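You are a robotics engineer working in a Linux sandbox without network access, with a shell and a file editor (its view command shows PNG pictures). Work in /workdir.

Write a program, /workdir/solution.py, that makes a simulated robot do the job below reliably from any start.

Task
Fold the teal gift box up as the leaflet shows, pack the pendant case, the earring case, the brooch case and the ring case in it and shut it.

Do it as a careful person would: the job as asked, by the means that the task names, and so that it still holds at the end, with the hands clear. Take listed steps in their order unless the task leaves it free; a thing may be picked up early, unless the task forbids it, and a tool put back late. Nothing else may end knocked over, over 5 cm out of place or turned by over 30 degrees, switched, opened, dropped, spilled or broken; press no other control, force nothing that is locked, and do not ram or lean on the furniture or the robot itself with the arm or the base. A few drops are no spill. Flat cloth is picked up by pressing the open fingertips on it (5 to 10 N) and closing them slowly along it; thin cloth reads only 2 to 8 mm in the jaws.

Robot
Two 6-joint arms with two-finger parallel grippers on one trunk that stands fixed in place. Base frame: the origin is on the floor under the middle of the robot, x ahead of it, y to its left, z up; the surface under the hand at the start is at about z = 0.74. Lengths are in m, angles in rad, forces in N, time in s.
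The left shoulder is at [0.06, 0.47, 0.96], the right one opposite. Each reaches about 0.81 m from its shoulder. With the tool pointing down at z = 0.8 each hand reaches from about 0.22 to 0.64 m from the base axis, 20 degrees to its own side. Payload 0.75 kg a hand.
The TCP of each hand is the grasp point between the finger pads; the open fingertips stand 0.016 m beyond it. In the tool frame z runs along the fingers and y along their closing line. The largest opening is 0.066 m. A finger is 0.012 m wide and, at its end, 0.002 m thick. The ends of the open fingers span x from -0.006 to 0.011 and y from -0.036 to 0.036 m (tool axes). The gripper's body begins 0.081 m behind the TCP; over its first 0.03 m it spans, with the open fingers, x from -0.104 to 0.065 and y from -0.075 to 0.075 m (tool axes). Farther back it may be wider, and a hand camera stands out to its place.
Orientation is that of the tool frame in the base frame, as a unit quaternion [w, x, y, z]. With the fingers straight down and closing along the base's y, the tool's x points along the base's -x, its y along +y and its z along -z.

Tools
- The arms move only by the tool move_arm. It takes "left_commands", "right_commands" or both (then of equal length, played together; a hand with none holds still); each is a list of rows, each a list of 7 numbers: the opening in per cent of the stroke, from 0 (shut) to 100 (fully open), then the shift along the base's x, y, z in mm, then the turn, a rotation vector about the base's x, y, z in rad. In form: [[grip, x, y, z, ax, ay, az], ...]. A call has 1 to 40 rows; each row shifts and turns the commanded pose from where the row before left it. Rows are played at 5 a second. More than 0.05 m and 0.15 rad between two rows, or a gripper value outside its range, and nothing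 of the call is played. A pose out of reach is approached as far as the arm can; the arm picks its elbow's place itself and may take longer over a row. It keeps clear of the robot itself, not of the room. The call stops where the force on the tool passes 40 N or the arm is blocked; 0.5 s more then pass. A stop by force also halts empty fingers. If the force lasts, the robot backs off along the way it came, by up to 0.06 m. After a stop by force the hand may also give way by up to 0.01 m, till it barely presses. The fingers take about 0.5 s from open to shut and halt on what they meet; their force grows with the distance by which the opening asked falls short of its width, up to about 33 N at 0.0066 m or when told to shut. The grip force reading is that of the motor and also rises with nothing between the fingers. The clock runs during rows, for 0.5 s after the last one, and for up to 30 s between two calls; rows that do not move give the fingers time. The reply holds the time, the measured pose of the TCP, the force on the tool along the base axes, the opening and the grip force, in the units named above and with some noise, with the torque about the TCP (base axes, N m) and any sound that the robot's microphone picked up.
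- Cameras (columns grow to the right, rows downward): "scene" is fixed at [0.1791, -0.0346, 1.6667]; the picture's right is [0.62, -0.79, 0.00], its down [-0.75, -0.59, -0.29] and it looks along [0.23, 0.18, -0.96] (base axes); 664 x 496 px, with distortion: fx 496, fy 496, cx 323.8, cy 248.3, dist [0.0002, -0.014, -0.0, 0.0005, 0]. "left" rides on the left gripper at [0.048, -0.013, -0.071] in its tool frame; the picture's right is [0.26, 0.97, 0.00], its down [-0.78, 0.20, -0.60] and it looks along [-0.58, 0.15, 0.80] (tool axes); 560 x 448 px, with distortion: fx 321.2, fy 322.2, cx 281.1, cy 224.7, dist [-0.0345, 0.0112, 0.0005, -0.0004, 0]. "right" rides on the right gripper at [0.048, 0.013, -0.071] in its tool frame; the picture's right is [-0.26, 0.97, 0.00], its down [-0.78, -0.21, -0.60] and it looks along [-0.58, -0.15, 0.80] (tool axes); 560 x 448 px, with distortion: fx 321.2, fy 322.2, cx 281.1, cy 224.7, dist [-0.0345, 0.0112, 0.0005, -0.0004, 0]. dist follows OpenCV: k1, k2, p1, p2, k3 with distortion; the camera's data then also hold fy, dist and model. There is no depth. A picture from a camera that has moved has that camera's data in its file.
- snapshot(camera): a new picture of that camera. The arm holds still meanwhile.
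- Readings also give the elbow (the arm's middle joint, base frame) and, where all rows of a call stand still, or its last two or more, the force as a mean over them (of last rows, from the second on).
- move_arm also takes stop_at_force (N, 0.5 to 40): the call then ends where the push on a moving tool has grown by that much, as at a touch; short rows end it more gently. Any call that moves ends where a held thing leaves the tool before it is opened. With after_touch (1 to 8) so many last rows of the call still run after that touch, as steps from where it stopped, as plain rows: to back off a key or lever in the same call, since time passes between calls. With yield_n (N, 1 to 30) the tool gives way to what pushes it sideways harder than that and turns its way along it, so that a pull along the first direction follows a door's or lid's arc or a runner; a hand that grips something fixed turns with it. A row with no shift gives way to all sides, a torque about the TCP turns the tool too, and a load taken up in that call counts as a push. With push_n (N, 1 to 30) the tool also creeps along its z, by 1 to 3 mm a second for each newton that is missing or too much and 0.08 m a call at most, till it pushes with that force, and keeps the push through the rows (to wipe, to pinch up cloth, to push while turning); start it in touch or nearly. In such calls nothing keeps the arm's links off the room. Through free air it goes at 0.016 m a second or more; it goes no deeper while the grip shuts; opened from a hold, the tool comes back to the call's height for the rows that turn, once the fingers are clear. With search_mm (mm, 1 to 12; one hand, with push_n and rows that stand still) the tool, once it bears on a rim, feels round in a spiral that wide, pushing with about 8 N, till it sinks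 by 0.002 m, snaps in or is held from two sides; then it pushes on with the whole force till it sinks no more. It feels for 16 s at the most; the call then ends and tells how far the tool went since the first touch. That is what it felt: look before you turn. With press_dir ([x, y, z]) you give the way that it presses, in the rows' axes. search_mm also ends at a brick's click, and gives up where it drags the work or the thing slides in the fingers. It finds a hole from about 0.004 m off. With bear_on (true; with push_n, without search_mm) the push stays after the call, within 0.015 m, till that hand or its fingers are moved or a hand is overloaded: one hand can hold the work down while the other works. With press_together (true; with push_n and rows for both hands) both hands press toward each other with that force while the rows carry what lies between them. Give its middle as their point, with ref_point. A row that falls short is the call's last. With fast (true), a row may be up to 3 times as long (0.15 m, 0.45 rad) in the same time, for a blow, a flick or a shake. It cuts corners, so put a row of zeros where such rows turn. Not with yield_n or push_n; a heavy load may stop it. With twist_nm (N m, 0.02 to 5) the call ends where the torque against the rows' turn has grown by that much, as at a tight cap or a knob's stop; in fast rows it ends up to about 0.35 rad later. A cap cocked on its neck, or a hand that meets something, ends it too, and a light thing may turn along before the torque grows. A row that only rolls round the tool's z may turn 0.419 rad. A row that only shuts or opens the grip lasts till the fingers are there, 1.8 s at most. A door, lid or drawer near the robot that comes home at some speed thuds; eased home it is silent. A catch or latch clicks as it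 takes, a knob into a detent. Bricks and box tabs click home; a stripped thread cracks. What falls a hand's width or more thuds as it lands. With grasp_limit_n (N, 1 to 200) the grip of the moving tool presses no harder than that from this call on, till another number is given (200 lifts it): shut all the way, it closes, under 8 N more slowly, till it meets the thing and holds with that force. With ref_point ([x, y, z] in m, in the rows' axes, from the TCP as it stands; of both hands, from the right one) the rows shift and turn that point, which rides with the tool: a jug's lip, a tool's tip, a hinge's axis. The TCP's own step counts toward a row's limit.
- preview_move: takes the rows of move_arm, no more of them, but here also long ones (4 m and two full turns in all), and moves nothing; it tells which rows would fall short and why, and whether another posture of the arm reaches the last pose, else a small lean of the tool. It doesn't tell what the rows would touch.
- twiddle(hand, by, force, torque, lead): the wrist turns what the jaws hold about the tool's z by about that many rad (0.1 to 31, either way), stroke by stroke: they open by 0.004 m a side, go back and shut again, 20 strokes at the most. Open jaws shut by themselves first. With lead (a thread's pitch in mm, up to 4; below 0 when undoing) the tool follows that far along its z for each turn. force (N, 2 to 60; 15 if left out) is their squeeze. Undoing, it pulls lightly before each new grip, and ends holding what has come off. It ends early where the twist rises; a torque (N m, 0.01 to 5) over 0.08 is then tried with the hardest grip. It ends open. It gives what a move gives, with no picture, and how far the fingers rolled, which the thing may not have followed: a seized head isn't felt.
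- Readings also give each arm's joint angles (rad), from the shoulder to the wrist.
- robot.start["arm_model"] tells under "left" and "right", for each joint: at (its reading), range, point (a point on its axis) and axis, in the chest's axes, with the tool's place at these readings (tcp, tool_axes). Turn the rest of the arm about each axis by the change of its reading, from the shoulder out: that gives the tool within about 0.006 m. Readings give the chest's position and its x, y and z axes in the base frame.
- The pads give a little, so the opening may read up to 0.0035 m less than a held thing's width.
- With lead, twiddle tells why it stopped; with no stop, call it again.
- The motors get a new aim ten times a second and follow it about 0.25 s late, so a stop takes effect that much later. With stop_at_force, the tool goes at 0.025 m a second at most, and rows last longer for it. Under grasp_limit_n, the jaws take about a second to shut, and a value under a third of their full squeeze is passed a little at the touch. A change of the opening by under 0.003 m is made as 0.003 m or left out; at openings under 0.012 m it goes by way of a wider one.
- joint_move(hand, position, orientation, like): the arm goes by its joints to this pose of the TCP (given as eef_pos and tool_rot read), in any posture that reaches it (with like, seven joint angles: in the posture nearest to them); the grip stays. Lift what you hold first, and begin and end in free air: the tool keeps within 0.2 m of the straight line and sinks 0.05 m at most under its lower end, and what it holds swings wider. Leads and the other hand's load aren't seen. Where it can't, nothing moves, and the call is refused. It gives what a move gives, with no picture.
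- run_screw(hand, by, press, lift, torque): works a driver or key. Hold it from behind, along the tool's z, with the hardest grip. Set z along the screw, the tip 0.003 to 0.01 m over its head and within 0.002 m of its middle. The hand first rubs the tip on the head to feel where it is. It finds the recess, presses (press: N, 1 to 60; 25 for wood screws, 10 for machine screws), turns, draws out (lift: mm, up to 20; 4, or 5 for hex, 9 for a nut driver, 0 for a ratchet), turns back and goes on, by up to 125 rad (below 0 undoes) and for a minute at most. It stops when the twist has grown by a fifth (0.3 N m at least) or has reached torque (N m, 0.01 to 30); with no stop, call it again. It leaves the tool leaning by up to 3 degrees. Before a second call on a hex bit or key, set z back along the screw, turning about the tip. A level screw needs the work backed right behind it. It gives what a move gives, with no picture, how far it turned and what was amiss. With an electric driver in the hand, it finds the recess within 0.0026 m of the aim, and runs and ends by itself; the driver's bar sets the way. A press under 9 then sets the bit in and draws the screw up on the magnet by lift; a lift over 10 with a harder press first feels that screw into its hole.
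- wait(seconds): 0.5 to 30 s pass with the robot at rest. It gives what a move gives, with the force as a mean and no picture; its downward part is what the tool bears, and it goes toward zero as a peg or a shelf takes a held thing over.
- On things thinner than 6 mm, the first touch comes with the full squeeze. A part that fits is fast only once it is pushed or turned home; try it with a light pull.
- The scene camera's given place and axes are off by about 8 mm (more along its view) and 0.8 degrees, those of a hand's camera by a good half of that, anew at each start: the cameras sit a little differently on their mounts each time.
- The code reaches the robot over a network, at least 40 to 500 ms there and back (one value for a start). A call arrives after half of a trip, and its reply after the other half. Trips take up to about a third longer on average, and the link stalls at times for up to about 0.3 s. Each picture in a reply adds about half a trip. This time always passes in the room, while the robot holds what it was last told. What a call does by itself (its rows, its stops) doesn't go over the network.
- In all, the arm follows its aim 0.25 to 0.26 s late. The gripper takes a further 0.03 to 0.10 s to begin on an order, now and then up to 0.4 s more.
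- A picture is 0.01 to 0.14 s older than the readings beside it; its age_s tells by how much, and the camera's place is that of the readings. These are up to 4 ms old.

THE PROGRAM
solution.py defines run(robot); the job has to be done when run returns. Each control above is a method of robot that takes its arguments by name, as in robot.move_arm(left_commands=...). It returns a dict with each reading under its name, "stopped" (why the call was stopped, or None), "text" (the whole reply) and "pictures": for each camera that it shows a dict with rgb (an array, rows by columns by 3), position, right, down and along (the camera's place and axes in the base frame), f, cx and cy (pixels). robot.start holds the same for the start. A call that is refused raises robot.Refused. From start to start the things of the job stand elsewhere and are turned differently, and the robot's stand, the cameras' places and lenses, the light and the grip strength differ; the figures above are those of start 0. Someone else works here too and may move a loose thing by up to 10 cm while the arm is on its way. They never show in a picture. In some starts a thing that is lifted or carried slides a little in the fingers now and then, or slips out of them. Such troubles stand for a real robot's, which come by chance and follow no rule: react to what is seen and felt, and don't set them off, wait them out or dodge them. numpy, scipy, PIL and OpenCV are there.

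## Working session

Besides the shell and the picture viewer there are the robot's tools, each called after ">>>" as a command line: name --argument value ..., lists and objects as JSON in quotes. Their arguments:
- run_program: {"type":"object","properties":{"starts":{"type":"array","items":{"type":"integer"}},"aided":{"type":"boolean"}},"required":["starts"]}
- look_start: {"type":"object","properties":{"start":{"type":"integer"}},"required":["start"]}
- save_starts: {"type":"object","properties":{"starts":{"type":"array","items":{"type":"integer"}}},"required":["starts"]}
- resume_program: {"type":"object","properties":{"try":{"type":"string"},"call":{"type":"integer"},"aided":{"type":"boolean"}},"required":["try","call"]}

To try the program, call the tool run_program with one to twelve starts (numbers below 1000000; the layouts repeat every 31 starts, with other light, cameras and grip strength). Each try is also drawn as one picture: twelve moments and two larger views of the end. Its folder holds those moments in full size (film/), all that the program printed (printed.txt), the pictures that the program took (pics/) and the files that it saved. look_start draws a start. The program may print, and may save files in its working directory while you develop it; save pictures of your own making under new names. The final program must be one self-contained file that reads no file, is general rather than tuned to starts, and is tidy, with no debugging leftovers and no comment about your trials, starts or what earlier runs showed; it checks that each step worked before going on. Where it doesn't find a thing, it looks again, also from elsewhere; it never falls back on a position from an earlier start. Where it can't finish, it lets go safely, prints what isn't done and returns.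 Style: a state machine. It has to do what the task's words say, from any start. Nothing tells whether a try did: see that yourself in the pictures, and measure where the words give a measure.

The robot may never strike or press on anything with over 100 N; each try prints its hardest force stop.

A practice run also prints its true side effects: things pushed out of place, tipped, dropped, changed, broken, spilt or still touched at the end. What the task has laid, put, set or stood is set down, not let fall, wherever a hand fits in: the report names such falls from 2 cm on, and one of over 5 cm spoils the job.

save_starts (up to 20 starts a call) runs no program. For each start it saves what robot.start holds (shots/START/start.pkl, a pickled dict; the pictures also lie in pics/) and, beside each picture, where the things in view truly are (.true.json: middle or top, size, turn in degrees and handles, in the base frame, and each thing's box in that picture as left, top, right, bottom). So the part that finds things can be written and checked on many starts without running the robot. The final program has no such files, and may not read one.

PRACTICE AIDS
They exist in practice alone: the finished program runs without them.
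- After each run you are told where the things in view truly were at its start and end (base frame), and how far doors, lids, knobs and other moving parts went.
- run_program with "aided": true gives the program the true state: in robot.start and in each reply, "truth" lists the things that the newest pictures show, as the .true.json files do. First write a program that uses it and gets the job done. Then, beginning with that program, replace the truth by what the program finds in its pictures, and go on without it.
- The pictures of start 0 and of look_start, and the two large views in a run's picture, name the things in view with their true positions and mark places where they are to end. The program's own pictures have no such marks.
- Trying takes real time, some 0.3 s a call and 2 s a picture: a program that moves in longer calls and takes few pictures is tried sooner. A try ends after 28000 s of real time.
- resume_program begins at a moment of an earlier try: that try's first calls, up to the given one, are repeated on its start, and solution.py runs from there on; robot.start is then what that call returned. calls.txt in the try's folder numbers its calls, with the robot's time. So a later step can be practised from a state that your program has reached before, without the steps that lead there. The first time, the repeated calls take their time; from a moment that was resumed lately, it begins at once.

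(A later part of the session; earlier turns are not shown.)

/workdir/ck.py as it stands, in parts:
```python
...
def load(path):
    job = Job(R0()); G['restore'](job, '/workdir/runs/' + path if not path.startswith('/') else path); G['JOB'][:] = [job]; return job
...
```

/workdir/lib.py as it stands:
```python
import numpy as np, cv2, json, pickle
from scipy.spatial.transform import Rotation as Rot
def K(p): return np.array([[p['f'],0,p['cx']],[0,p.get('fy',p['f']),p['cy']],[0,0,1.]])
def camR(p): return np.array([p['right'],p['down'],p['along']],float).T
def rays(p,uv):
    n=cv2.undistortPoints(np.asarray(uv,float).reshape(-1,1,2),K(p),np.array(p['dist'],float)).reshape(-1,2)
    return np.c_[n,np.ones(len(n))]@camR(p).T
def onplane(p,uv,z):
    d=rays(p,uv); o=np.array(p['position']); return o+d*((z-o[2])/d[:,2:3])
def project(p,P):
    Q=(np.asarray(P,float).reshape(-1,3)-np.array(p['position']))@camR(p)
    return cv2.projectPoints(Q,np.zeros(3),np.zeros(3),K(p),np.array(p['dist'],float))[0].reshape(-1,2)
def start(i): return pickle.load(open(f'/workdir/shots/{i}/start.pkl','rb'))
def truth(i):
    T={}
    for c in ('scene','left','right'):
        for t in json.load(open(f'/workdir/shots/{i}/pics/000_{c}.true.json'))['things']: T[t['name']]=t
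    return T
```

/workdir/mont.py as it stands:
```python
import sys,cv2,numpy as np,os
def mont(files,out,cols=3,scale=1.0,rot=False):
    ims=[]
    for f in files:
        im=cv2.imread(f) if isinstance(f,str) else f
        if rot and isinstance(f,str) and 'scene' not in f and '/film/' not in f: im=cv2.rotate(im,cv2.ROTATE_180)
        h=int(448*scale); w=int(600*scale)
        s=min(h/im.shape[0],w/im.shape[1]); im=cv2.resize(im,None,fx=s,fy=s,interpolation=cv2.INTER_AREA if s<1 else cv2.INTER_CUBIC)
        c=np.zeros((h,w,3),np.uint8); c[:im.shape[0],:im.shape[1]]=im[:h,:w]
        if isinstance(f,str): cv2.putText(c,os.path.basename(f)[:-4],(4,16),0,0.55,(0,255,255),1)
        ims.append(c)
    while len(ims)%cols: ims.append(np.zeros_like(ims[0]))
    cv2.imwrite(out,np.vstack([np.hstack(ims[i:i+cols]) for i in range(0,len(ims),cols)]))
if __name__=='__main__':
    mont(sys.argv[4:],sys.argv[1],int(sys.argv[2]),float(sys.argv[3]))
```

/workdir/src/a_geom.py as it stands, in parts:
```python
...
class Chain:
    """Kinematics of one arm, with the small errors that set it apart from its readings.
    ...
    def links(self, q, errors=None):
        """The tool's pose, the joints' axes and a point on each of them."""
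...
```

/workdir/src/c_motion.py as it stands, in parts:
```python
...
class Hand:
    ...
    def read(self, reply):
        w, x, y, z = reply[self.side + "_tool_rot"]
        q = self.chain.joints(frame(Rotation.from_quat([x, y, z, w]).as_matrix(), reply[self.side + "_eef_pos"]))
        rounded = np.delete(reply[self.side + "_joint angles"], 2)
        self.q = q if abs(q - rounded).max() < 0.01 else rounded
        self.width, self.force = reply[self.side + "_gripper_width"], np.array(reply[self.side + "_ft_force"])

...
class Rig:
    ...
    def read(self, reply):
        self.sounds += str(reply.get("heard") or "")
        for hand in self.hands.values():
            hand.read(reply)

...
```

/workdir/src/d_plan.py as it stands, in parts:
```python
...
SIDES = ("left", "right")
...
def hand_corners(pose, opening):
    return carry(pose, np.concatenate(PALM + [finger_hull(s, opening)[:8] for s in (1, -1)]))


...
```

```bash
cd /workdir; for s in 7 9 31 26 35 37 36 34 15 12; do echo == $s; awk '/PLAN/{p=($0 ~ /lift the/ && $0 ~ /\[\]  *$/)} p' runs/070_start$s/log.txt | grep -E "PLAN|grip 12|f \[50\]|f \[0\]|f \[0, 0, 0\]|f \[.*50\]|bear|TROUB" | sed -E 's/ T [0-9]+ [-0-9]+ 74[12]//; s/ +/ /g; s/ Ls [0-9?]+ Rs [0-9?]+ LF.*//' | awk '/PLAN/{print; k=0; next} {k++; if ($0 ~ /grip 12/ || ($0 ~ /50\]/ && !seen++)) print; if ($0 ~ /grip 12/) seen=0}' | cut -c1-130 | paste - - - | sed -E 's/PLAN [0-9]+s lift the//; s/\t/ ;; /g; s/\| y[-0-9]+ t[0-9]+//g; s/fr [-0-9?]+ top [-0-9?]+ //g' | cut -c1-230; done
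```

```text
== 7
 31  left side left 0.40 [0.0, 0.0, 1.0] []  ;;  35 grip 12 l [-97 -1 3] miss [-0.9 -0.6 0.9] F [-7 -2 22] w 57.5  Ls 0 ;;  36 f [50] l [-91 0 18] miss [-1.7 -0.3 1. ] F [-9 -3 19] w 51.0  Ls 49
 71  right side left 0.39 [0.0, 0.0, -1.0] []  ;;  75 grip 12 l [97 -1 2] miss [ 0.2 -0.6 0.1] F [ 0 -1 21] w 59.5  Rs 1 ;;  76 f [50] l [90 0 18] miss [ 0.7 -0.4 0.8] F [ 4 2 19] w 52.5  Rs 51
198  inner left 0.32 [0.015, 0.0, -1.0] []  ;; 203 grip 12 l [ -13 -130 3] miss [0.1 0.4 0.3] F [1 0 0] w 57.8  in -0 ;; 204 f [0, -3, 50] l [ -15 -117 17] miss [ 0.4 -0.2 -0.1] F [-1 -4 2] w 0.0  in -0
208  inner left 0.37 [0.0, 0.0, -1.0] []  ;; 220 PLAN 0s lift the inner left 0.40 [0.0, 0.0, 1.0] []  ;; 232 PLAN 0s lift the inner left 0.40 [0.0, 0.0, 1.0] [] 
== 9
 30  left side left 0.31 [0.035, 0.0, 1.0] []  ;;  34 grip 12 l [-99 35 3] miss [-2.7 0.4 1. ] F [-6 8 24] w 57.0  Ls 0 ;;  35 f [50] l [-96 35 17] miss [-6.3 0.3 -0.7] F [-9 4 19] w 45.5  Ls 44
 39  right side left 0.07 [-0.035, 0.0, 1.0] []  ;;  43 grip 12 l [98 36 2] miss [ 1.6 1.3 -0.2] F [ 5 -5 22] w 61.6  Rs 1 ;;  44 f [50] l [94 37 16] miss [ 4.4 1.5 -1. ] F [ 6 -4 16] w 45.8  Rs 43
216  inner left 0.39 [0.015, 0.0, -1.0] []  ;; 220 grip 12 l [ -17 -126 3] miss [-1.7 -2.6 2.8] F [ 0 -1 25] w 54.9  in 0 ;; 221 f [-2, 1, 50] l [ -18 -116 11] miss [-2.6 1. -4.9] F [-4 3 10] w 22.0  in -1
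225  inner left 0.37 [0.0, 0.0, -1.0] []  ;; 229 grip 12 l [ 1 -123 4] miss [1.3 0.6 2. ] F [ 3 0 20] w 57.7  in -1 ;; 230 f [-1, 3, 50] l [ -5 -112 5] miss [ -5.1 4.4 -12.3] F [-6 0 6] w 0.0  in -1
234  inner left 0.38 [0.0, 0.0, -1.0] []  ;; 238 grip 12 l [ 1 -122 4] miss [1.5 0.8 1.1] F [ 5 -1 19] w 58.4  in -1 ;; 239 f [1, 1, 50] l [ -3 -114 10] miss [-2.6 2.1 -8. ] F [-2 0 6] w 17.1  in -1
243  inner left 0.38 [0.0, 0.0, -1.0] []  ;;  ;; 
== 31
 29  left side left 0.40 [0.0, 0.0, 1.0] []  ;;  33 grip 12 l [-97 0 2] miss [-0.9 -0.4 0.2] F [-5 -8 20] w 60.6  Ls 0 ;;  34 f [50] l [-91 -1 18] miss [-1.7 -0.7 1. ] F [-8 -7 21] w 52.3  Ls 51
 58  right side left 0.35 [0.035, 0.0, -1.0] []  ;;  90 PLAN 0s lift the right side left 0.36 [0.035, 0.0, -1.0] []  ;;  94 grip 12 l [ 97 -36 2] miss [ 0.8 -1.4 0.5] F [ 2 -2 22] w 59.3  Rs 2
 95 f [50] l [ 92 -36 18] miss [ 2.6 -1. 0.6] F [ 8 2 15] w 50.2  Rs 50 ;; 226  inner left 0.40 [0.0, 0.0, -1.0] []  ;; 230 grip 12 l [ -2 -129 2] miss [-1.6 -5.9 -0. ] F [-1 -6 26] w 51.2  in 0
231 f [1, -2, 50] l [ -2 -120 15] miss [-1.9 -3.2 -1.8] F [-5 -7 16] w 43.4  in 14 ;; 235  inner left 0.40 [0.0, 0.0, -1.0] []  ;; 239 grip 12 l [ -1 -136 2] miss [ -0.7 -12.9 1.1] F [ -3 -12 23] w 35.9  in -1
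240 f [0, -4, 50] l [ -1 -120 14] miss [-1.2 -2.1 -2.8] F [-1 -5 15] w 35.6  in 18 ;; 244  inner left 0.40 [0.0, 0.0, -1.0] []  ;; 248 grip 12 l [ -1 -134 2] miss [ -1.4 -10.7 0.9] F [ -5 -10 27] w 41.6  in 3
249 f [0, -3, 50] l [ -2 -119 14] miss [-1.8 -1.9 -2.3] F [-3 -5 14] w 40.0  in 21 ;; 253  inner left 0.40 [0.0, 0.0, -1.0] []  ;; 
== 26
 29  left side left 0.32 [0.035, 0.0, 1.0] []  ;;  34 grip 12 l [-98 34 1] miss [-1.5 -1.2 -0.8] F [-7 -4 21] w 61.1  Ls 1 ;;  35 f [50] l [-93 32 8] miss [-3.6 -3.3 -9. ] F [-3 -1 2] w 14.5  Ls 19
 58  right side left 0.17 [-0.035, 0.0, -1.0] []  ;;  62 grip 12 l [97 36 2] miss [0.9 0.5 0.2] F [ 7 3 22] w 59.7  Rs 1 ;;  63 f [50] l [90 33 14] miss [ 0.2 -2.1 -3.2] F [ 5 3 11] w 39.6  Rs 23
235  inner left 0.22 [0.0, 0.0, -1.0] []  ;; 239 grip 12 l [ -1 -128 2] miss [-1.5 -4.4 0.7] F [ 3 -8 16] w 51.2  in 0 ;; 240 f [-1, -1, 50] l [ -6 -110 4] miss [ -6.1 7.2 -12.7] F [ 0 -3 8] w 0.0  in -1
244  inner left 0.24 [0.015, -0.262, -1.0] []  ;; 248 grip 12 l [ -16 -130 3] miss [-1.2 -6.9 1.4] F [ 4 -14 18] w 31.0  in -0 ;; 249 f [0, -3, 50] l [ -18 -122 15] miss [-3.1 -3.9 -2. ] F [ 4 -11 14] w 31.0  in 23
350  left wing left 0.40 [0.0, 0.0, -1.0] []  ;; 362 PLAN 0s lift the left wing left 0.40 [0.0, 0.0, 1.0] []  ;; 366 grip 12 l [-93 182 3] miss [-5. 3. 1.2] F [-8 -1 23] w 6.6  Lw -0
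367 f [50] l [-87 176 4] miss [-5. -2.5 -9.6] F [-6 -3 4] w 0.0  Lw -0 ;; 373  left wing left 0.31 [-0.015, 0.0, -1.0] []  ;; 378 grip 12 l [-89 162 2] miss [-1.3 -2. 0.7] F [-7 -4 22] w 51.2  Lw 1
379 f [50] l [-87 164 13] miss [-4.7 -0.2 -0.2] F [-10 -3 18] w 37.0  Lw 42 ;; 394  right wing left 0.18 [0.015, 0.0, 1.0] []  ;; 399 grip 12 l [ 89 163 2] miss [ 1.5 -0.7 0.4] F [ 5 1 21] w 48.2  Rw 1
401 f [50] l [ 87 161 14] miss [ 1.1 -0.8 0.8] F [ 2 0 -1] w 38.3  Rw 16 ;; 409  flap left 0.39 [0.0, 0.0, 1.0] []  ;; 413 grip 12 l [ 0 238 2] miss [ 0.3 2.1 -0.1] F [ 6 6 16] w 48.2  flap 1
414 f [50] l [ -1 235 12] miss [-0.8 4.9 -2. ] F [ 3 6 13] w 34.3  flap 37 ;;  ;; 
== 35
 29  left side left 0.28 [0.035, 0.0, 1.0] []  ;;  34 grip 12 l [-99 35 2] miss [-2.4 0.4 -0.2] F [-7 -5 22] w 58.6  Ls 0 ;;  35 f [50] l [-93 36 17] miss [-3.3 0.6 -0. ] F [-9 -1 18] w 50.6  Ls 49
 59  right side left 0.25 [0.0, -0.262, -1.0] []  ;;  63 grip 12 l [97 -4 2] miss [ 0.3 -3.9 -1.2] F [ 4 1 21] w 62.1  Rs 1 ;;  64 f [50] l [90 -3 18] miss [ 0.6 -3.2 -0.1] F [ 6 -1 16] w 50.6  Rs 49
216  inner left 0.40 [0.0, 0.0, -1.0] []  ;; 220 grip 12 l [ -5 -132 0] miss [-4.9 -8.5 -0.5] F [-10 -13 29] w 52.5  in 0 ;; 221 f [0, -2, 50] l [ -3 -125 15] miss [-3.5 -8.1 -0.9] F [-5 -9 19] w 47.4  in 15
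361  left wing left 0.17 [-0.015, -0.262, 1.0] []  ;; 365 grip 12 l [-96 162 4] miss [-7.8 -1.6 0.7] F [-6 -8 25] w 46.4  Lw 0 ;; 366 f [50] l [-91 162 15] miss [-8.9 -1.8 -0.1] F [-8 -6 19] w 40.6  Lw 45
370  right wing left 0.06 [0.015, 0.262, -1.0] []  ;; 374 grip 12 l [ 88 162 3] miss [-0.3 -2. 0. ] F [ 4 3 23] w 52.8  Rw 1 ;; 375 f [50] l [ 73 163 8] miss [-9.7 -0.7 -7. ] F [-4 1 16] w 13.1  Rw 4
382  right wing left 0.08 [0.015, 0.262, -1.0] []  ;; 387 grip 12 l [ 88 163 3] miss [-0.2 -1.1 0.3] F [ 3 3 21] w 53.1  Rw 4 ;; 388 f [50] l [ 83 163 16] miss [ 0.2 -1.1 1.1] F [ 6 4 16] w 44.2  Rw 56
406  flap left 0.39 [0.0, 0.0, 1.0] []  ;; 410 grip 12 l [ -2 238 3] miss [-1.8 2.5 1.7] F [ 3 8 20] w 47.0  flap 1 ;; 411 f [50] l [ -3 234 14] miss [-2.7 2.9 1. ] F [ 3 7 19] w 42.6  flap 46
== 37
 28  left side left 0.29 [0.035, 0.0, 1.0] []  ;;  32 grip 12 l [-99 36 2] miss [-2.2 0.9 0.6] F [-7 -5 21] w 59.7  Ls 1 ;;  33 f [50] l [-96 36 17] miss [-6.4 1.1 0.1] F [-9 -4 18] w 47.6  Ls 47
 57  right side left 0.25 [0.0, -0.262, -1.0] []  ;;  62 grip 12 l [99 -2 4] miss [ 2.4 -2.2 0.9] F [ 6 1 19] w 59.7  Rs 1 ;;  63 f [50] l [93 -2 19] miss [ 2.9 -2. 0.8] F [ 7 -1 16] w 48.8  Rs 48
207  inner left 0.37 [0.015, 0.0, -1.0] []  ;; 211 grip 12 l [ -11 -125 2] miss [ 4.4 -1.9 1.2] F [ 6 -7 21] w 58.9  in 0 ;; 212 f [-1, 1, 50] l [ -11 -121 18] miss [ 4.3 -4. 2. ] F [ 5 -8 16] w 52.3  in 14
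339  left wing left 0.39 [-0.015, 0.0, 1.0] []  ;; 343 grip 12 l [-89 167 1] miss [-1.5 2.8 0.1] F [-5 -5 22] w 49.9  Lw 0 ;; 344 f [50] l [-82 160 4] miss [ 0.9 -3.6 -10.3] F [-3 -4 5] w 0.0  Lw 2
348  left wing left 0.38 [-0.015, 0.0, 1.0] []  ;; 352 grip 12 l [-89 167 1] miss [-1.2 3.2 0.2] F [-6 -6 19] w 48.4  Lw 2 ;; 353 f [50] l [-88 168 13] miss [-5.5 3.5 -0.8] F [-10 -3 18] w 37.1  Lw 45
359  right wing left 0.19 [0.015, 0.0, -1.0] []  ;; 363 grip 12 l [ 91 162 2] miss [ 3.1 -1.6 0.4] F [ 5 1 22] w 49.1  Rw 1 ;; 364 f [50] l [ 88 163 14] miss [ 5.1 -1.4 -0.1] F [ 8 3 15] w 41.3  Rw 48
371  flap left 0.24 [-0.015, 0.0, -1.0] []  ;; 375 grip 12 l [-12 238 1] miss [2.6 2.1 0.5] F [-1 1 18] w 51.9  flap 1 ;; 376 f [50] l [-12 224 3] miss [ 3.1 -6.4 -9.6] F [ 1 -1 13] w 0.0  flap 3
382  flap left 0.23 [-0.015, 0.0, 1.0] []  ;; 386 grip 12 l [-15 236 1] miss [-0.3 0.5 -0.1] F [ 3 8 21] w 50.3  flap 3 ;; 387 f [50] l [-15 232 14] miss [-0.4 1.4 0.2] F [ 1 8 15] w 42.5  flap 51
== 36
 26  left side left 0.32 [0.035, 0.0, 1.0] []  ;;  30 grip 12 l [-97 34 2] miss [-0.9 -0.6 0.1] F [-5 -3 22] w 59.7  Ls 1 ;;  31 f [50] l [-92 35 17] miss [-2.1 -0.3 0.1] F [-7 -4 20] w 51.5  Ls 50
 37  right side left 0.25 [0.0, -0.262, -1.0] []  ;;  41 grip 12 l [98 -1 3] miss [ 1.9 -1.2 0. ] F [ 0 -2 19] w 60.4  Rs 0 ;;  42 f [50] l [92 -1 19] miss [ 2.4 -0.8 0.3] F [ 6 1 15] w 50.5  Rs 49
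227  inner left 0.24 [0.015, -0.262, -1.0] []  ;; 231 grip 12 l [ -17 -125 3] miss [-1.5 -1.5 -1.3] F [ 3 -5 21] w 59.5  in 0 ;; 232 f [2, -1, 50] l [ -17 -119 19] miss [-1.5 -2.9 -0.8] F [ 1 -8 14] w 49.6  in 13
390  left wing left 0.40 [0.0, 0.0, -1.0] []  ;; 396 grip 12 l [-90 181 1] miss [-2.6 2. 0.2] F [-7 -5 22] w 53.0  Lw 1 ;; 397 f [50] l [-87 181 14] miss [-4.6 2.4 0.4] F [-6 1 18] w 41.7  Lw 49
401  right wing left 0.19 [0.015, 0.0, 1.0] []  ;; 406 grip 12 l [ 88 165 2] miss [-0.4 1.5 -0.9] F [ 7 4 22] w 47.8  Rw 1 ;; 407 f [50] l [ 83 165 14] miss [ 0.4 1.6 -1.3] F [ 8 3 17] w 41.1  Rw 46
412  flap left 0.37 [-0.015, 0.0, 1.0] []  ;; 416 grip 12 l [-14 236 1] miss [ 0.5 -0.1 0.5] F [ 3 2 22] w 49.1  flap 1 ;; 417 f [50] l [-14 231 13] miss [0.6 0.8 0.2] F [-2 2 22] w 43.0  flap 48
== 34
 28  left side left 0.40 [0.0, 0.0, 1.0] []  ;;  32 grip 12 l [-96 1 2] miss [0.1 0.7 0.6] F [-3 -4 22] w 61.4  Ls 0 ;;  33 f [50] l [-91 -1 15] miss [-1.7 -0.7 -2.6] F [-4 -2 11] w 36.3  Ls 18
 56  right side left 0.40 [0.0, 0.0, -1.0] []  ;;  60 grip 12 l [97 0 3] miss [0.8 0.5 1.4] F [ 6 5 23] w 59.8  Rs 2 ;;  61 f [50] l [91 -1 16] miss [ 1.5 -1.2 -1.7] F [ 4 2 13] w 39.7  Rs 20
209  inner left 0.31 [0.0, 0.0, -1.0] []  ;; 213 grip 12 l [ 1 -123 3] miss [ 1.2 -0.3 -0.4] F [ 0 -3 22] w 59.5  in 1 ;; 214 f [2, -1, 50] l [ -5 -111 6] miss [ -5.2 5.4 -12.6] F [1 0 2] w 0.0  in -1
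== 15
 30  left side left 0.35 [0.035, 0.0, -1.0] []  ;;  35 grip 12 l [-98 35 2] miss [-1.6 -0.1 -0.2] F [-3 1 23] w 59.5  Ls 0 ;;  36 f [50] l [-97 36 15] miss [-7.8 1.1 -2.6] F [-7 5 18] w 41.3  Ls 38
 59  right side left 0.30 [-0.035, 0.0, 1.0] []  ;;  63 grip 12 l [97 35 1] miss [ 0.7 0.3 -0.5] F [ 3 -3 18] w 60.0  Rs 2 ;;  64 f [50] l [87 39 9] miss [-2.2 4.4 -8.7] F [ 1 -3 8] w 18.0  Rs 16
195  inner right 0.22 [0.0, 0.0, -1.0] []  ;; 199 grip 12 r [ 3 -125 1] miss [ 2.6 -1.5 0.6] F [ 1 -9 20] w 56.9  in 0 ;; 200 f [-1, 0, 50] r [ 3 -117 12] miss [ 3.1 -0.2 -3.9] F [ 0 -1 9] w 30.5  in -0
419  left wing left 0.40 [0.0, 0.0, -1.0] []  ;; 424 grip 12 l [-89 180 1] miss [-1.5 0.8 0.2] F [-9 -5 22] w 49.9  Lw 0 ;; 425 f [50] l [-86 179 3] miss [ -3.9 -0.1 -10. ] F [-4 -2 6] w 0.0  Lw 3
429  left wing left 0.39 [0.0, 0.0, -1.0] []  ;; 434 grip 12 l [-90 179 1] miss [-1.9 -0. 0.3] F [-5 -2 21] w 47.5  Lw 3 ;; 435 f [50] l [-90 180 11] miss [-7. 0.8 -2.2] F [-11 -3 17] w 31.9  Lw 35
439  flap left 0.36 [-0.015, 0.0, 1.0] []  ;; 443 grip 12 l [-16 236 1] miss [-1.1 0.7 0.4] F [ 9 5 19] w 50.2  flap 1 ;; 444 f [50] l [-18 232 9] miss [-2.8 1.6 -3.9] F [ 4 2 11] w 25.9  flap 16
497  right wing right 0.19 [-0.015, 0.0, -1.0] []  ;; 501 grip 12 r [ 90 195 2] miss [2. 0.9 0.7] F [ 7 1 21] w 44.6  Rw 2 ;; 502 f [50] r [ 88 197 4] miss [ 5.3 2.6 -9.9] F [7 2 6] w 0.0  Rw 1
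509  right wing right 0.17 [-0.015, 0.0, -1.0] []  ;; 514 grip 12 r [ 90 194 2] miss [ 1.9 -0.1 0.9] F [ 9 4 20] w 47.0  Rw 2 ;; 515 f [50] r [ 85 194 7] miss [ 2.2 0.1 -6.3] F [5 2 7] w 13.2  Rw 13
== 12
 29  left side left 0.31 [0.0, 0.0, 1.0] []  ;;  33 grip 12 l [-97 1 2] miss [-0.1 1.4 0.2] F [-4 1 26] w 59.4  Ls 1 ;;  34 f [50] l [-83 0 8] miss [ 7. 0.4 -9.7] F [ 3 0 12] w 12.9  Ls 17
 86  right side left 0.40 [0.0, 0.0, -1.0] []  ;;  90 grip 12 l [97 1 2] miss [0.9 0.8 0.7] F [ 7 -5 25] w 60.9  Rs 1 ;;  91 f [50] l [90 1 15] miss [ 0.3 1.3 -2.4] F [ 4 -2 14] w 40.8  Rs 18
```

```bash
cd /workdir; W=200 ./L 0 60 070_start8 | head -30; python3 - <<'E'
import pickle, numpy as np
np.set_printoptions(precision=2, suppress=True, linewidth=200)
C=pickle.load(open('runs/070_start8/calls.pkl','rb'))
for n,name,kw,r in C[:26]:
    if 'left_joint angles' in r: print(n,name,np.delete(r['left_joint angles'],2), np.array(r['left_eef_pos']))
E
```

```text
 2 case s pend 0.97 [ 460.9 -210.4 93.4] ([0.464, -0.211, 0.752], 92.0, 0)
 2 case s earr 0.93 [ 462.1 -129.5 82.5] ([0.466, -0.129, 0.752], 82.0, 0)
 2 case s broo 1.00 [ 381.1 -208.8 86.5] ([0.384, -0.209, 0.752], 85.0, 0)
 2 case s ring 0.98 [ 381.3 -128.8 7.3] ([0.386, -0.127, 0.752], 96.0, 0)
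 5 look r ok 222/231 0.99 B 436 131 y-55.7 | y-56 t0 
 7 look r ok 272/301 0.98 B 437 130 y-55.7 | y-56 t0 
 10 look r ok 198/225 0.99 B 437 129 y-55.7 | y-56 t0 
 12 look r ok 188/188 0.99 B 437 129 y-55.7 | y-56 t0 
 14 look r ok 301/325 0.98 B 438 129 y-55.6 | y-56 t0 
 17 look l ok 222/264 0.98 B 437 136 y-55.6 | y-56 t0 
 19 look l ok 191/240 0.99 B 425 137 y-55.8 | y-56 t0 
 22 look l ok 128/140 0.99 B 436 137 y-55.1 | y-56 t0 
 24 look l ok 245/308 0.99 B 434 138 y-55.3 | y-56 t0 
 24 TROUBLE the left hand finds no way to [0.4 0.2 0.9]
 27 grip 200 l [ 38 -151 147] miss [-1.5 -0.3 -0.3] F [-2 0 -1] w 66.0 | y-56 t0 
 34 case s pend 0.65 [ 463.5 -226.2 71.2] ([0.464, -0.211, 0.752], 92.0, 0)
 34 case s earr 0.54 [ 462.7 -121.6 73.6] ([0.466, -0.129, 0.752], 82.0, 0)
 34 case s broo 1.00 [ 386.5 -200.6 86.4] ([0.384, -0.209, 0.752], 85.0, 0)
 34 case s ring 0.91 [ 386.8 -121.4 4.8] ([0.386, -0.127, 0.752], 96.0, 0)
 36 look r ok 223/246 0.98 B 438 133 y-55.5 | y-56 t0 
 38 look r ok 327/344 0.97 B 438 134 y-55.6 | y-56 t0 
 41 look r ok 287/296 0.98 B 438 134 y-55.5 | y-56 t0 
 44 look r ok 259/261 0.98 B 438 134 y-55.5 | y-56 t0 
 46 look r ok 209/240 0.98 B 438 134 y-55.5 | y-56 t0 
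 49 look l ok 97/142 1.00 B 438 134 y-55.5 | y-56 t0 
 51 look l ok 259/314 0.99 B 437 134 y-55.4 | y-56 t0 
 53 look l ok 275/330 0.98 B 437 134 y-55.5 | y-56 t0 
 53 TROUBLE the left hand finds no way to [0.4 0.2 0.9]
 56 grip 200 l [ 33 -148 149] miss [ 0.5 -0.4 0.1] F [0 0 0] w 66.0 | y-56 t0 
END 116 {} ['the left hand finds no way to [0.4 0.2 0.9]', 'the left hand finds no way to [0.4 0.2 0.9]', 'the left hand finds no way to [0.4 0.2 0.9]', 'the left hand finds no way to [0.4 0.2 0.9]'] 
1 joint_move [0.92 0.37 1.28 0.   1.51 0.92] [0.34 0.1  0.99]
2 joint_move [0.92 0.37 1.28 0.   1.51 0.92] [0.34 0.1  0.99]
3 move_arm [ 0.2  -0.19  2.29 -0.06  1.04 -0.06] [0.32 0.43 0.92]
4 move_arm [ 0.19 -0.19  2.29 -0.06  1.04 -0.06] [0.32 0.43 0.92]
6 move_arm [ 0.19 -0.19  2.29 -0.06  1.04 -0.07] [0.32 0.43 0.92]
8 move_arm [ 0.19 -0.2   2.29 -0.06  1.04 -0.07] [0.32 0.43 0.92]
9 move_arm [ 0.19 -0.2   2.29 -0.06  1.04 -0.07] [0.32 0.43 0.92]
11 move_arm [ 0.19 -0.2   2.29 -0.06  1.04 -0.07] [0.32 0.43 0.92]
13 move_arm [ 0.19 -0.2   2.29 -0.06  1.04 -0.07] [0.32 0.43 0.92]
15 move_arm [ 0.19 -0.2   2.29 -0.06  1.04 -0.07] [0.32 0.43 0.92]
16 move_arm [ 1.22  0.61  1.41 -0.77  1.8  -0.27] [0.32 0.15 0.94]
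18 move_arm [ 1.3   0.33  2.09 -1.9   0.95 -1.32] [0.33 0.06 0.94]
20 move_arm [0.73 0.64 1.17 0.31 1.37 0.05] [0.4  0.08 0.9 ]
21 move_arm [0.65 1.1  0.5  0.53 1.92 1.1 ] [0.42 0.08 0.87]
23 move_arm [ 1.13  0.31  1.85 -0.69  0.38  2.84] [0.32 0.02 0.91]
25 joint_move [ 1.14  0.31  1.86 -0.72  0.38  2.87] [0.32 0.02 0.91]
26 joint_move [ 1.14  0.31  1.86 -0.71  0.38  2.86] [0.32 0.02 0.91]
```

```bash
cd /workdir; grep -h "robot's body\|out of reach" runs/0[67]*/log.txt | sed -E 's/^ +! [0-9]+ //' | cut -c1-220 | sed -E 's/[0-9.]+/N/g' | sort | uniq -c | sort -rn | head; grep -n "body" runs/070*/log.txt | cut -c1-260 | head; python3 - <<'E'
import pickle, numpy as np
np.set_printoptions(precision=3, suppress=True, linewidth=200)
exec(open('/workdir/ck.py').read())
np.set_printoptions(precision=3, suppress=True, linewidth=200)
import re
C=pickle.load(open('runs/070_start34/calls.pkl','rb'))
ns=[int(l.split()[1]) for l in open('runs/070_start34/log.txt') if 'body' in l and l.split()[0]=='!']
for n,name,kw,r in C:
    if n in ns:
        for side in SIDES:
            q=np.delete(r[side+'_joint angles'],2); T,ax,P=Chain(side).links(q)
            c=hand_corners(T,0)
            print(n,side,'q',q,'tcp',T[:3,3],'z',T[:3,2],'x',T[:3,0],'wrist',P[3],'elbow',P[2],'minx corner',c[c[:,0].argmin()])
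            print(c[(c[:,0]<0.22)&(c[:,2]<0.9)])
E
```

```text
      8 move_arm ["left hand out of reach, approached as far as the arm can: row N (row N: the arm can't take that pose from this posture; short by N m and N rad)"]
      3 move_arm ["right hand out of reach, approached as far as the arm can: row N (row N: the arm would meet the robot's body; short by N m and N rad)"]
      2 N TROUBLE the right hand was stopped: out of reach
      1 END N {'fold the right side up': N, 'fold the inner wall down': N} ['no hand finds a way to crease the inner wall', 'the right hand was stopped: out of reach', 'it did not work to fold the inner wall down'] Ls N Rs N
      1 END N {'fold the left side up': N, 'fold the right side up': N, 'fold the right back ear in': N, 'lift the inner': N, 'lift the left wing': N} ['the right hand was stopped: out of reach', 'the box is not to be seen', '
runs/070_start26/log.txt:92:   ! 150 move_arm ["right hand out of reach, approached as far as the arm can: row 4 (row 4: the arm would meet the robot's body; short by 0.005 m and 0.0 rad)"]
runs/070_start26/log.txt:95:   ! 154 move_arm ["right hand out of reach, approached as far as the arm can: row 2 (row 2: the arm would meet the robot's body; short by 0.012 m and 0.017 rad)"]
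runs/070_start34/log.txt:213:   ! 342 move_arm ["right hand out of reach, approached as far as the arm can: row 8 (row 8: the arm would meet the robot's body; short by 0.006 m and 0.017 rad)"]
342 left q [0.192 0.44  2.244 0.969 0.67  0.836] tcp [0.355 0.308 0.765] z [-0.067 -0.508 -0.858] x [-0.067 -0.856  0.512] wrist [0.368 0.41  0.937] elbow [0.238 0.435 1.206] minx corner [0.282 0.326 0.847]
[]
342 right q [ 1.264  1.089  0.969 -1.105  0.346 -0.192] tcp [0.332 0.189 0.791] z [ 0.518  0.633 -0.575] x [ 0.745 -0.665 -0.06 ] wrist [0.229 0.062 0.906] elbow [ 0.149 -0.19   1.046] minx corner [0.173 0.164 0.855]
[[0.217 0.112 0.794]
 [0.192 0.072 0.883]
 [0.193 0.183 0.894]
 [0.173 0.164 0.855]
 [0.202 0.199 0.824]]
```

```bash
cd /workdir; ls runs/070_start34 | grep -v "^o[0-9]\|^ck_"; ls runs/070_start34/film; python3 - <<'E'
import pickle, numpy as np
exec(open('/workdir/ck.py').read())
np.set_printoptions(precision=3, suppress=True, linewidth=200)
C=pickle.load(open('runs/070_start26/calls.pkl','rb'))
for n,name,kw,r in C:
    if n in (150,154):
        for side in ['right']:
            q=np.delete(r[side+'_joint angles'],2); T,ax,P=Chain(side).links(q)
            c=hand_corners(T,0)
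            print(n,side,'q',q,'tcp',T[:3,3],'z',T[:3,2],'x',T[:3,0],'wrist',P[3],'elbow',P[2],'minx corner',c[c[:,0].argmin()])
            print(c[(c[:,0]<0.22)&(c[:,2]<0.9)])
E
```

```text
calls.pkl
calls.txt
film
film.png
log.txt
pics
printed.txt
solution.py
00_0s.png
01_47s.png
02_93s.png
03_158s.png
04_217s.png
05_301s.png
06_421s.png
07_573s.png
08_692s.png
09_803s.png
10_936s.png
11_1094s.png
150 right q [ 1.248  0.853  1.504 -1.878  0.394  0.606] tcp [0.327 0.098 0.786] z [ 0.58   0.581 -0.571] x [ 0.708 -0.706  0.002] wrist [ 0.211 -0.018  0.9  ] elbow [ 0.144 -0.219  1.112] minx corner [0.164 0.085 0.843]
[[ 0.208  0.028  0.786]
 [ 0.176 -0.007  0.876]
 [ 0.184  0.105  0.883]
 [ 0.215  0.137  0.851]
 [ 0.164  0.085  0.843]
 [ 0.196  0.117  0.812]
 [ 0.218  0.032  0.843]]
154 right q [ 1.248  0.852  1.508 -1.878  0.394  0.607] tcp [0.327 0.097 0.785] z [ 0.579  0.579 -0.574] x [ 0.708 -0.706  0.002] wrist [ 0.211 -0.018  0.9  ] elbow [ 0.144 -0.219  1.113] minx corner [0.164 0.084 0.843]
[[ 0.208  0.027  0.786]
 [ 0.176 -0.008  0.875]
 [ 0.183  0.104  0.882]
 [ 0.215  0.136  0.85 ]
 [ 0.164  0.084  0.843]
 [ 0.196  0.116  0.811]
 [ 0.218  0.031  0.843]]
```

View /workdir/runs/070_start34/film/09_803s.png

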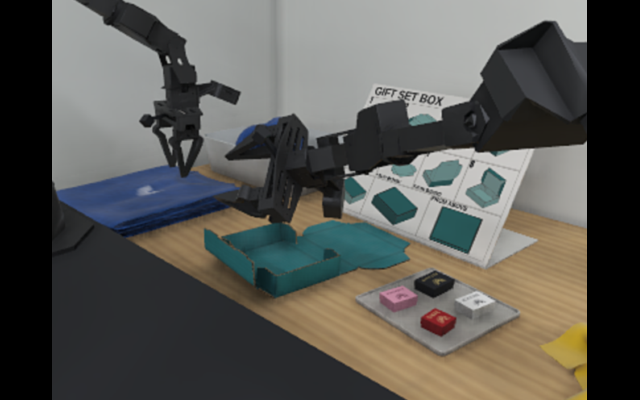

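```bash
cd /workdir; cat po.py PO; tail -31 po0.txt po1.txt | cut -c1-150 | head -50
```

```text
# planning only, over layouts, with nominal outcomes
from ck import *
import os
CACHE = {}
def cached(mk):
    if mk.func.__name__ == 'packing': return mk
    ang = mk.args[-1]; key = (mk.func.__name__, mk.args[:-1], tuple(round(a / DEG) for a in ang.values()))
    def f():
        if key not in CACHE: CACHE[key] = mk()
        return CACHE[key]
    return f
def setup(i):
    path = '/tmp/po_%d.pkl' % i
    r = R0(); r.start = lib.start(i); job = Job(r); rig = job.rig; B = rig.belief; room = rig.room
    if not os.path.exists(path):
        pics = [rig.picture(c, r.start) for c in ('left', 'right', 'scene')]
        B.guess('place', find_blank(B, pics), [0.02, 0.02, 0.06]); [B.fit_box(p) for p in pics]
        for p in pics: room.see(B, p)
        G['_find_case'] and None
        T = {**lib.truth(i)}; cases = {}
        for n in CASES:
            if n in T: cases[n] = np.r_[T[n]['centre'][:2], T[n]['yaw'] * DEG]
        ks = list(cases); assert len(ks) >= 3, (i, ks)
        if len(ks) == 3:
            m = [n for n in CASES if n not in cases][0]; N = list(CASES); j = N.index(m); opp = N[3 - j]
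            cases[m] = sum(cases[n] for n in ks if n != opp) - cases[opp]; cases[m][2] = cases[opp][2]
        c = np.mean([p[:2] for p in cases.values()], axis=0); d = cases['earring case'][:2] - cases['pendant case'][:2] + cases['ring case'][:2] - cases['brooch case'][:2]
        loc = carry(inverse(placed([*c, np.arctan2(d[1], d[0])])), room.cells)
        tray = (abs(loc[:, :2]) < 0.08).all(axis=1)
        x, y = room.cells[:, :2].T; ty = T.get('polishing cloth', {}).get('centre', [0.458, -0.37]); 
        room.bare |= (x < ty[0] + 0.17) & (y > ty[1] + 0.13) & (y < ty[1] + 0.8); room.bare &= ~tray
        pickle.dump((B['place'], room.bare, cases), open(path, 'wb'))
    place, room.bare, room.cases = pickle.load(open(path, 'rb')); rig.belief.__init__(); B.guess('place', place, 0.001); room.measure()
    for h in rig.hands.values(): h.chain = B.chains[h.side]
    return job
AFTER = {'side': 82, 'ear': 86, 'wing': 98, 'flap': 65, 'back': 30}
def apply(job, P):
    B = job.rig.belief; n = P.task.name; c = P.task.creases
    def put(**k):
        for a, v in k.items(): B.guess(a, v * DEG, 0.01)
    if n.startswith('lift'): put(**{c[0]: 20}) if c[0] != 'inner' else put(front=8, top=8, inner=14)
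    elif n == 'fold the front up': put(front=38, top=10, inner=14)
    elif n.startswith('crease'): put(front=35, top=14, inner=37)
    elif 'inner wall down' in n: B.lock_front()
    elif n.startswith('pack'): B.packed[n[9:]] = P.stroke.make.args[0]
    elif n.startswith('shut'): put(back=87, lid=94, flap=86)
    else:
        put(**{c[0]: AFTER[kind_of(c[0])]})
        if 'side' in c[0]: put(**{c[0].replace('side', 'front ear'): -8, c[0].replace('side', 'back ear'): -8})
def abbr(n):
    w = n.split(); s = ' '.join(w[2:]).replace(' up', '').replace(' in', '') if w[0] != 'pack' else w[2][:1]
    return {'lift': '^', 'fold': '', 'crease': 'crimp', 'raise': '', 'pack': '+', 'shut': 'shut'}[w[0]] + {'the': ''}.get(s, SHORT.get(s, 'roll' if 'down' in s else 'bk' if 'back' in s else '' if w[0] in ('crease', 'shut') else s))
def play(i, stop=None, verbose=False):
    job = setup(i); G['JOB'][:] = [job]; rig = job.rig; G['locate'] = lambda *a: None; out = []; hauls = 0; t = time.time(); worst = 1
    for _ in range(60):
        steps = [cached(m) for m in job.open_steps()]
        if not steps: break
        if stop and stop in steps[0]().name: return job
        try: P, way = G['_plan_any'](rig, steps, job.content() if hasattr(job, 'content') else (0.05 if job.hauls == 0 else -1))
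        except Trouble as e: out.append('FAIL ' + str(e)[23:]); break
        if way:
            job.hauls += 1; hauls += 1; out.append('>(%.0f,%.0f,%.0f)' % tuple(way[-1] * (100, 100, 1 / DEG))); rig.belief.guess('place', way[-1], 0.001); continue
        job.hauls = 0; worst = min(worst, P.score)
        if verbose or not P.task.name.startswith(('lift', 'pack')) or P.score < 0.05: out.append('%s%s%.0f' % (abbr(P.task.name), {'left': '<', 'right': '|'}[P.side], 100 * P.score))
        if verbose: print(P.task.name, P.side, round(P.score, 2), [round(float(a), 3) for a in P.stroke.make.args if isinstance(a, (int, float))], [(h.make.func.__name__, np.round(carry(h.poses[-1], TIP) * 1000).astype(int).tolist(), [round(float(a) / DEG) for a in h.make.args if isinstance(a, (int, float))]) for h in P.holds])
        apply(job, P)
    job.out = out
    print(i, 'h%d' % hauls, 'min %.0f' % (100 * worst), '%.0fs' % (time.time() - t), ' '.join(out if os.environ.get('V') else out[-2:] if 'FAIL' in out[-1] else []), flush=True)
    return job
if __name__ == '__main__':
    for i in sys.argv[1:]: play(int(i))
#!/bin/bash
cd /workdir; export OMP_NUM_THREADS=1 OPENBLAS_NUM_THREADS=1
python3 po.py $(seq 0 2 30) > po0.txt 2>&1 & python3 po.py $(seq 1 2 30) > po1.txt 2>&1; wait; sort -n po0.txt po1.txttail: option used in invalid context -- 3
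```

```bash
cd /workdir; W=200 ./L 100 150 070_start12 | cut -c1-190; echo; W=200 ./L 640 720 070_start36 | cut -c1-190 | tail -12
```

```text
100 f [18] l [-86 3 21] miss [ 0.4 2.9 -0.5] F [-1 1 2] w 30.0 | y-177 t0 Rs 18
101 grip 15 l [-86 2 20] miss [ 0.1 2.1 -1.4] F [ 0 -1 6] w 2.1 | y-177 t0 Rs 18
103 grip 200 l [-52 -4 22] miss [-0.6 1.5 -0.6] F [-5 4 -3] w 30.3 | y-127 t0 Rs 18
106 look l ok 102/124 0.99 B 383 107 y-126.7 | y-127 t0 Rs 18 
106 PLAN 1s fold the right side up right 0.36 [2.601, 0.0, 0.384, 0.0, -1.0] [([-62, -42, 19], [0.0, 0.0, 3.142])] 
108 look l ok 47/47 1.00 B 380 107 y-126.8 | y-127 t0 Rs 18 
111 f [18] l [-58 -42 4] miss [-0.1 0.3 0.6] F [ 0 0 21] w 0.0 | y-127 t0 Rs 18
113 look r ok 66/66 0.99 B 385 109 y-127.0 | y-127 t0 Rs 18 
114 f [18] r [116 1 14] miss [ 0.7 0.6 -0.8] F [5 0 2] w 30.0 | y-127 t0 Rs 18
118 h [149] r [49 3 20] miss [ 0.9 3. -3.8] F [8 1 0] w 30.0 | y-127 t0 Rs 18
120 h [73] r [83 0 33] miss [ 0.4 -0.2 -0.6] F [-8 -1 -2] w 30.0 | y-127 t0 Rs 18
125 look r ok 146/205 0.99 B 384 108 y-126.5 Rs 86 ['Rs 18(4)'] | y-127 t0 Rs 18 OFF [('Ls', 75, '82'), ('Rs', 86, '18'), ('RB', -15, '1')]
128 look l ok 152/166 0.99 B 382 107 y-126.5 Rs 20 ['Rs 24(4)'] | y-127 t0 Rs 18 OFF [('Ls', 76, '82'), ('RB', -14, '1')]
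128 PLAN 1s fold the left side up left 0.35 [2.601, 0.0, 0.559, 0.0, 1.0] [([62, 81, 19], [0.384, 0.0, 4.712])] 
131 look r ok 155/172 0.99 B 387 93 y-126.8 | y-127 t0 Ls 82 OFF [('RB', -14, '1')]
131 TROUBLE the box has moved
134 grip 200 r [48 72 42] miss [ 0.2 -0.1 -0.3] F [-4 0 -1] w 66.0 | y-127 t0 Ls 82
137 look s ok 213/253 1.00 B 382 108 y-126.8 | y-127 t0 Ls 82 
139 look l ok 213/245 0.99 B 381 106 y-126.6 Ls 82 ['Ls 84(24)'] | y-127 t0 Ls 82 
139 PLAN 1s fold the right side up right 0.36 [2.601, 0.0, 0.384, 0.0, -1.0] [([-62, -42, 19], [0.0, 0.0, 3.142])] 
141 look l ok 46/46 1.00 B 380 106 y-126.7 | y-127 t0 Rs 18 
144 f [17] l [-57 -42 3] miss [ 1.2 -0. 0.4] F [-1 0 22] w 0.0 | y-127 t0 Rs 18
146 look r ok 64/64 0.99 B 385 108 y-127.0 | y-127 t0 Rs 18 
147 f [17] r [116 0 16] miss [0.8 0.2 0.7] F [5 1 2] w 30.0 | y-127 t0 Rs 18
END 163 {'fold the left side up': 4, 'fold the right side up': 2} ['the box has moved', 'it did not work to fold the left side up'] Ls 82 Rs 18? LF -1 RF 0? LB -1 RB 1? fr 0 top -0 in -0 bk 

END 635 {'fold the left side up': 2, 'fold the inner wall down': 2} ['the box is not to be seen', 'no hand finds a way to pack the ring case', 'no hand finds a way to pack the ring case', 'n
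```

```bash
cd /workdir; sed -n '1,200p' runs/070_start12/log.txt | grep -E "^ *(5|7|9|1[0-9]|2[0-9]|8[0-9]|9[0-9]|10[0-9]|11[0-9]|12[0-5]) " | grep -v "==\|case" | cut -c1-150 | sed -E 's/ +/ /g' | head -48; python3 mont.py m.jpg 2 1 runs/070_start12/o113.jpg runs/070_start12/o125.jpg
```

```text
 5 look r ok 173/181 0.98 B 373 158 y-179.4 | T 380 149 741 y180 t0 
 7 look r ok 180/212 0.99 B 400 130 y-180.1 | T 380 149 741 y180 t0 
 9 look r ok 190/202 0.99 B 381 138 y-179.7 | T 380 149 741 y180 t0 
 11 look r ok 193/201 0.99 B 384 137 y-180.0 | T 380 149 741 y180 t0 
 13 look r ok 106/114 0.99 B 379 146 y-179.9 | T 380 149 741 y180 t0 
 17 look l ok 100/116 0.99 B 378 145 y-180.1 | T 380 149 741 y180 t0 
 19 look l ok 217/233 0.99 B 376 148 y-180.1 | T 380 149 741 y180 t0 
 21 look l ok 191/193 0.98 B 376 148 y-180.3 | T 380 149 741 y180 t0 
 23 look l ok 248/271 0.99 B 377 148 y-180.3 | T 380 149 741 y180 t0 
 26 look l ok 240/250 0.99 B 376 148 y-180.4 | T 380 149 741 y180 t0 
 29 look s ok 252/291 0.97 B 377 148 y-180.3 | T 380 149 741 y180 t0 
 29 PLAN 0s lift the left side left 0.31 [0.0, 0.0, 1.0] [] 
 80 f [0] l [-86 1 21] miss [-0.1 0.5 -1. ] F [-1 1 1] w 30.0 | T 367 153 741 y-177 t0 Rs 0
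 81 grip 15 l [-85 -1 17] miss [ 1.6 -0.9 -4.8] F [ 3 -2 1] w 2.1 | T 367 153 742 y-177 t0 Rs 0
 83 grip 200 l [-100 -15 21] miss [ 0.4 -0.1 -1.9] F [ 4 -2 2] w 30.0 | T 380 167 742 y-177 t0 Rs 0
 86 look l ok 98/114 0.99 B 378 168 y-176.7 | T 380 167 742 y-177 t0 Rs 0 
 86 PLAN 0s lift the right side left 0.40 [0.0, 0.0, -1.0] [] 
 88 look l ok 127/130 0.99 B 379 167 y-176.8 | T 380 167 742 y-177 t0 Rs 0 
 89 f [0] l [98 1 2] miss [1.5 0.8 0.7] F [ 8 -7 21] w 61.2 | T 379 166 741 y-177 t0 Rs 1
 90 grip 12 l [97 1 2] miss [0.9 0.8 0.7] F [ 7 -5 25] w 60.9 | T 380 166 741 y-177 t0 Rs 1
 91 f [50] l [90 1 15] miss [ 0.3 1.3 -2.4] F [ 4 -2 14] w 40.8 | T 382 166 741 y-177 t0 Rs 18
 92 grip 200 l [92 0 15] miss [ 2.1 0.4 -2.1] F [ 4 -3 23] w 41.1 | T 380 167 741 y-177 t0 Rs 18
 93 f [50] l [94 2 50] miss [-0.1 2.3 0.2] F [-4 5 -2] w 66.0 | T 385 166 741 y-177 t0 Rs 18
 95 look l ok 115/116 0.99 B 382 167 y-176.7 Rs 18 ['Rs 21(6)'] | T 385 166 741 y-177 t0 Rs 18 
 95 PLAN 3s fold the right side up right 0.26 [2.601, 0.0, 0.559, 0.0, -1.0] [([-62, 0, 19], [0.0, 0.0, 3.142])] 4 [ 397.2 137.3 -136.7]
 97 look s ok 247/290 0.99 B 382 167 y-176.7 | T 385 166 741 y-177 t0 Rs 18 
 97 PLAN 3s fold the right side up right 0.27 [2.601, 0.0, 0.384, 0.0, -1.0] [([-62, -42, 19], [0.0, 0.0, 3.142])] 5 [ 382.1 107.3 -126.7]
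 99 look l ok 86/89 0.99 B 383 168 y-176.7 | T 385 166 741 y-177 t0 Rs 18 
100 f [18] l [-86 3 21] miss [ 0.4 2.9 -0.5] F [-1 1 2] w 30.0 | T 385 166 741 y-177 t0 Rs 18
101 grip 15 l [-86 2 20] miss [ 0.1 2.1 -1.4] F [ 0 -1 6] w 2.1 | T 385 166 741 y-177 t0 Rs 18
103 grip 200 l [-52 -4 22] miss [-0.6 1.5 -0.6] F [-5 4 -3] w 30.3 | T 384 105 742 y-127 t0 Rs 18
106 look l ok 102/124 0.99 B 383 107 y-126.7 | T 384 105 742 y-127 t0 Rs 18 
106 PLAN 1s fold the right side up right 0.36 [2.601, 0.0, 0.384, 0.0, -1.0] [([-62, -42, 19], [0.0, 0.0, 3.142])] 
108 look l ok 47/47 1.00 B 380 107 y-126.8 | T 384 105 742 y-127 t0 Rs 18 
111 f [18] l [-58 -42 4] miss [-0.1 0.3 0.6] F [ 0 0 21] w 0.0 | T 384 105 741 y-127 t0 Rs 18
113 look r ok 66/66 0.99 B 385 109 y-127.0 | T 384 105 741 y-127 t0 Rs 18 
114 f [18] r [116 1 14] miss [ 0.7 0.6 -0.8] F [5 0 2] w 30.0 | T 384 105 741 y-127 t0 Rs 18
118 h [149] r [49 3 20] miss [ 0.9 3. -3.8] F [8 1 0] w 30.0 | T 384 105 741 y-127 t0 Rs 18
120 h [73] r [83 0 33] miss [ 0.4 -0.2 -0.6] F [-8 -1 -2] w 30.0 | T 384 105 741 y-127 t0 Rs 18
125 look r ok 146/205 0.99 B 384 108 y-126.5 Rs 86 ['Rs 18(4)'] | T 383 105 742 y-127 t0 Rs 18 OFF [('Ls', 75, '82'), ('Rs', 86, '18'), ('RB', -15, '
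```

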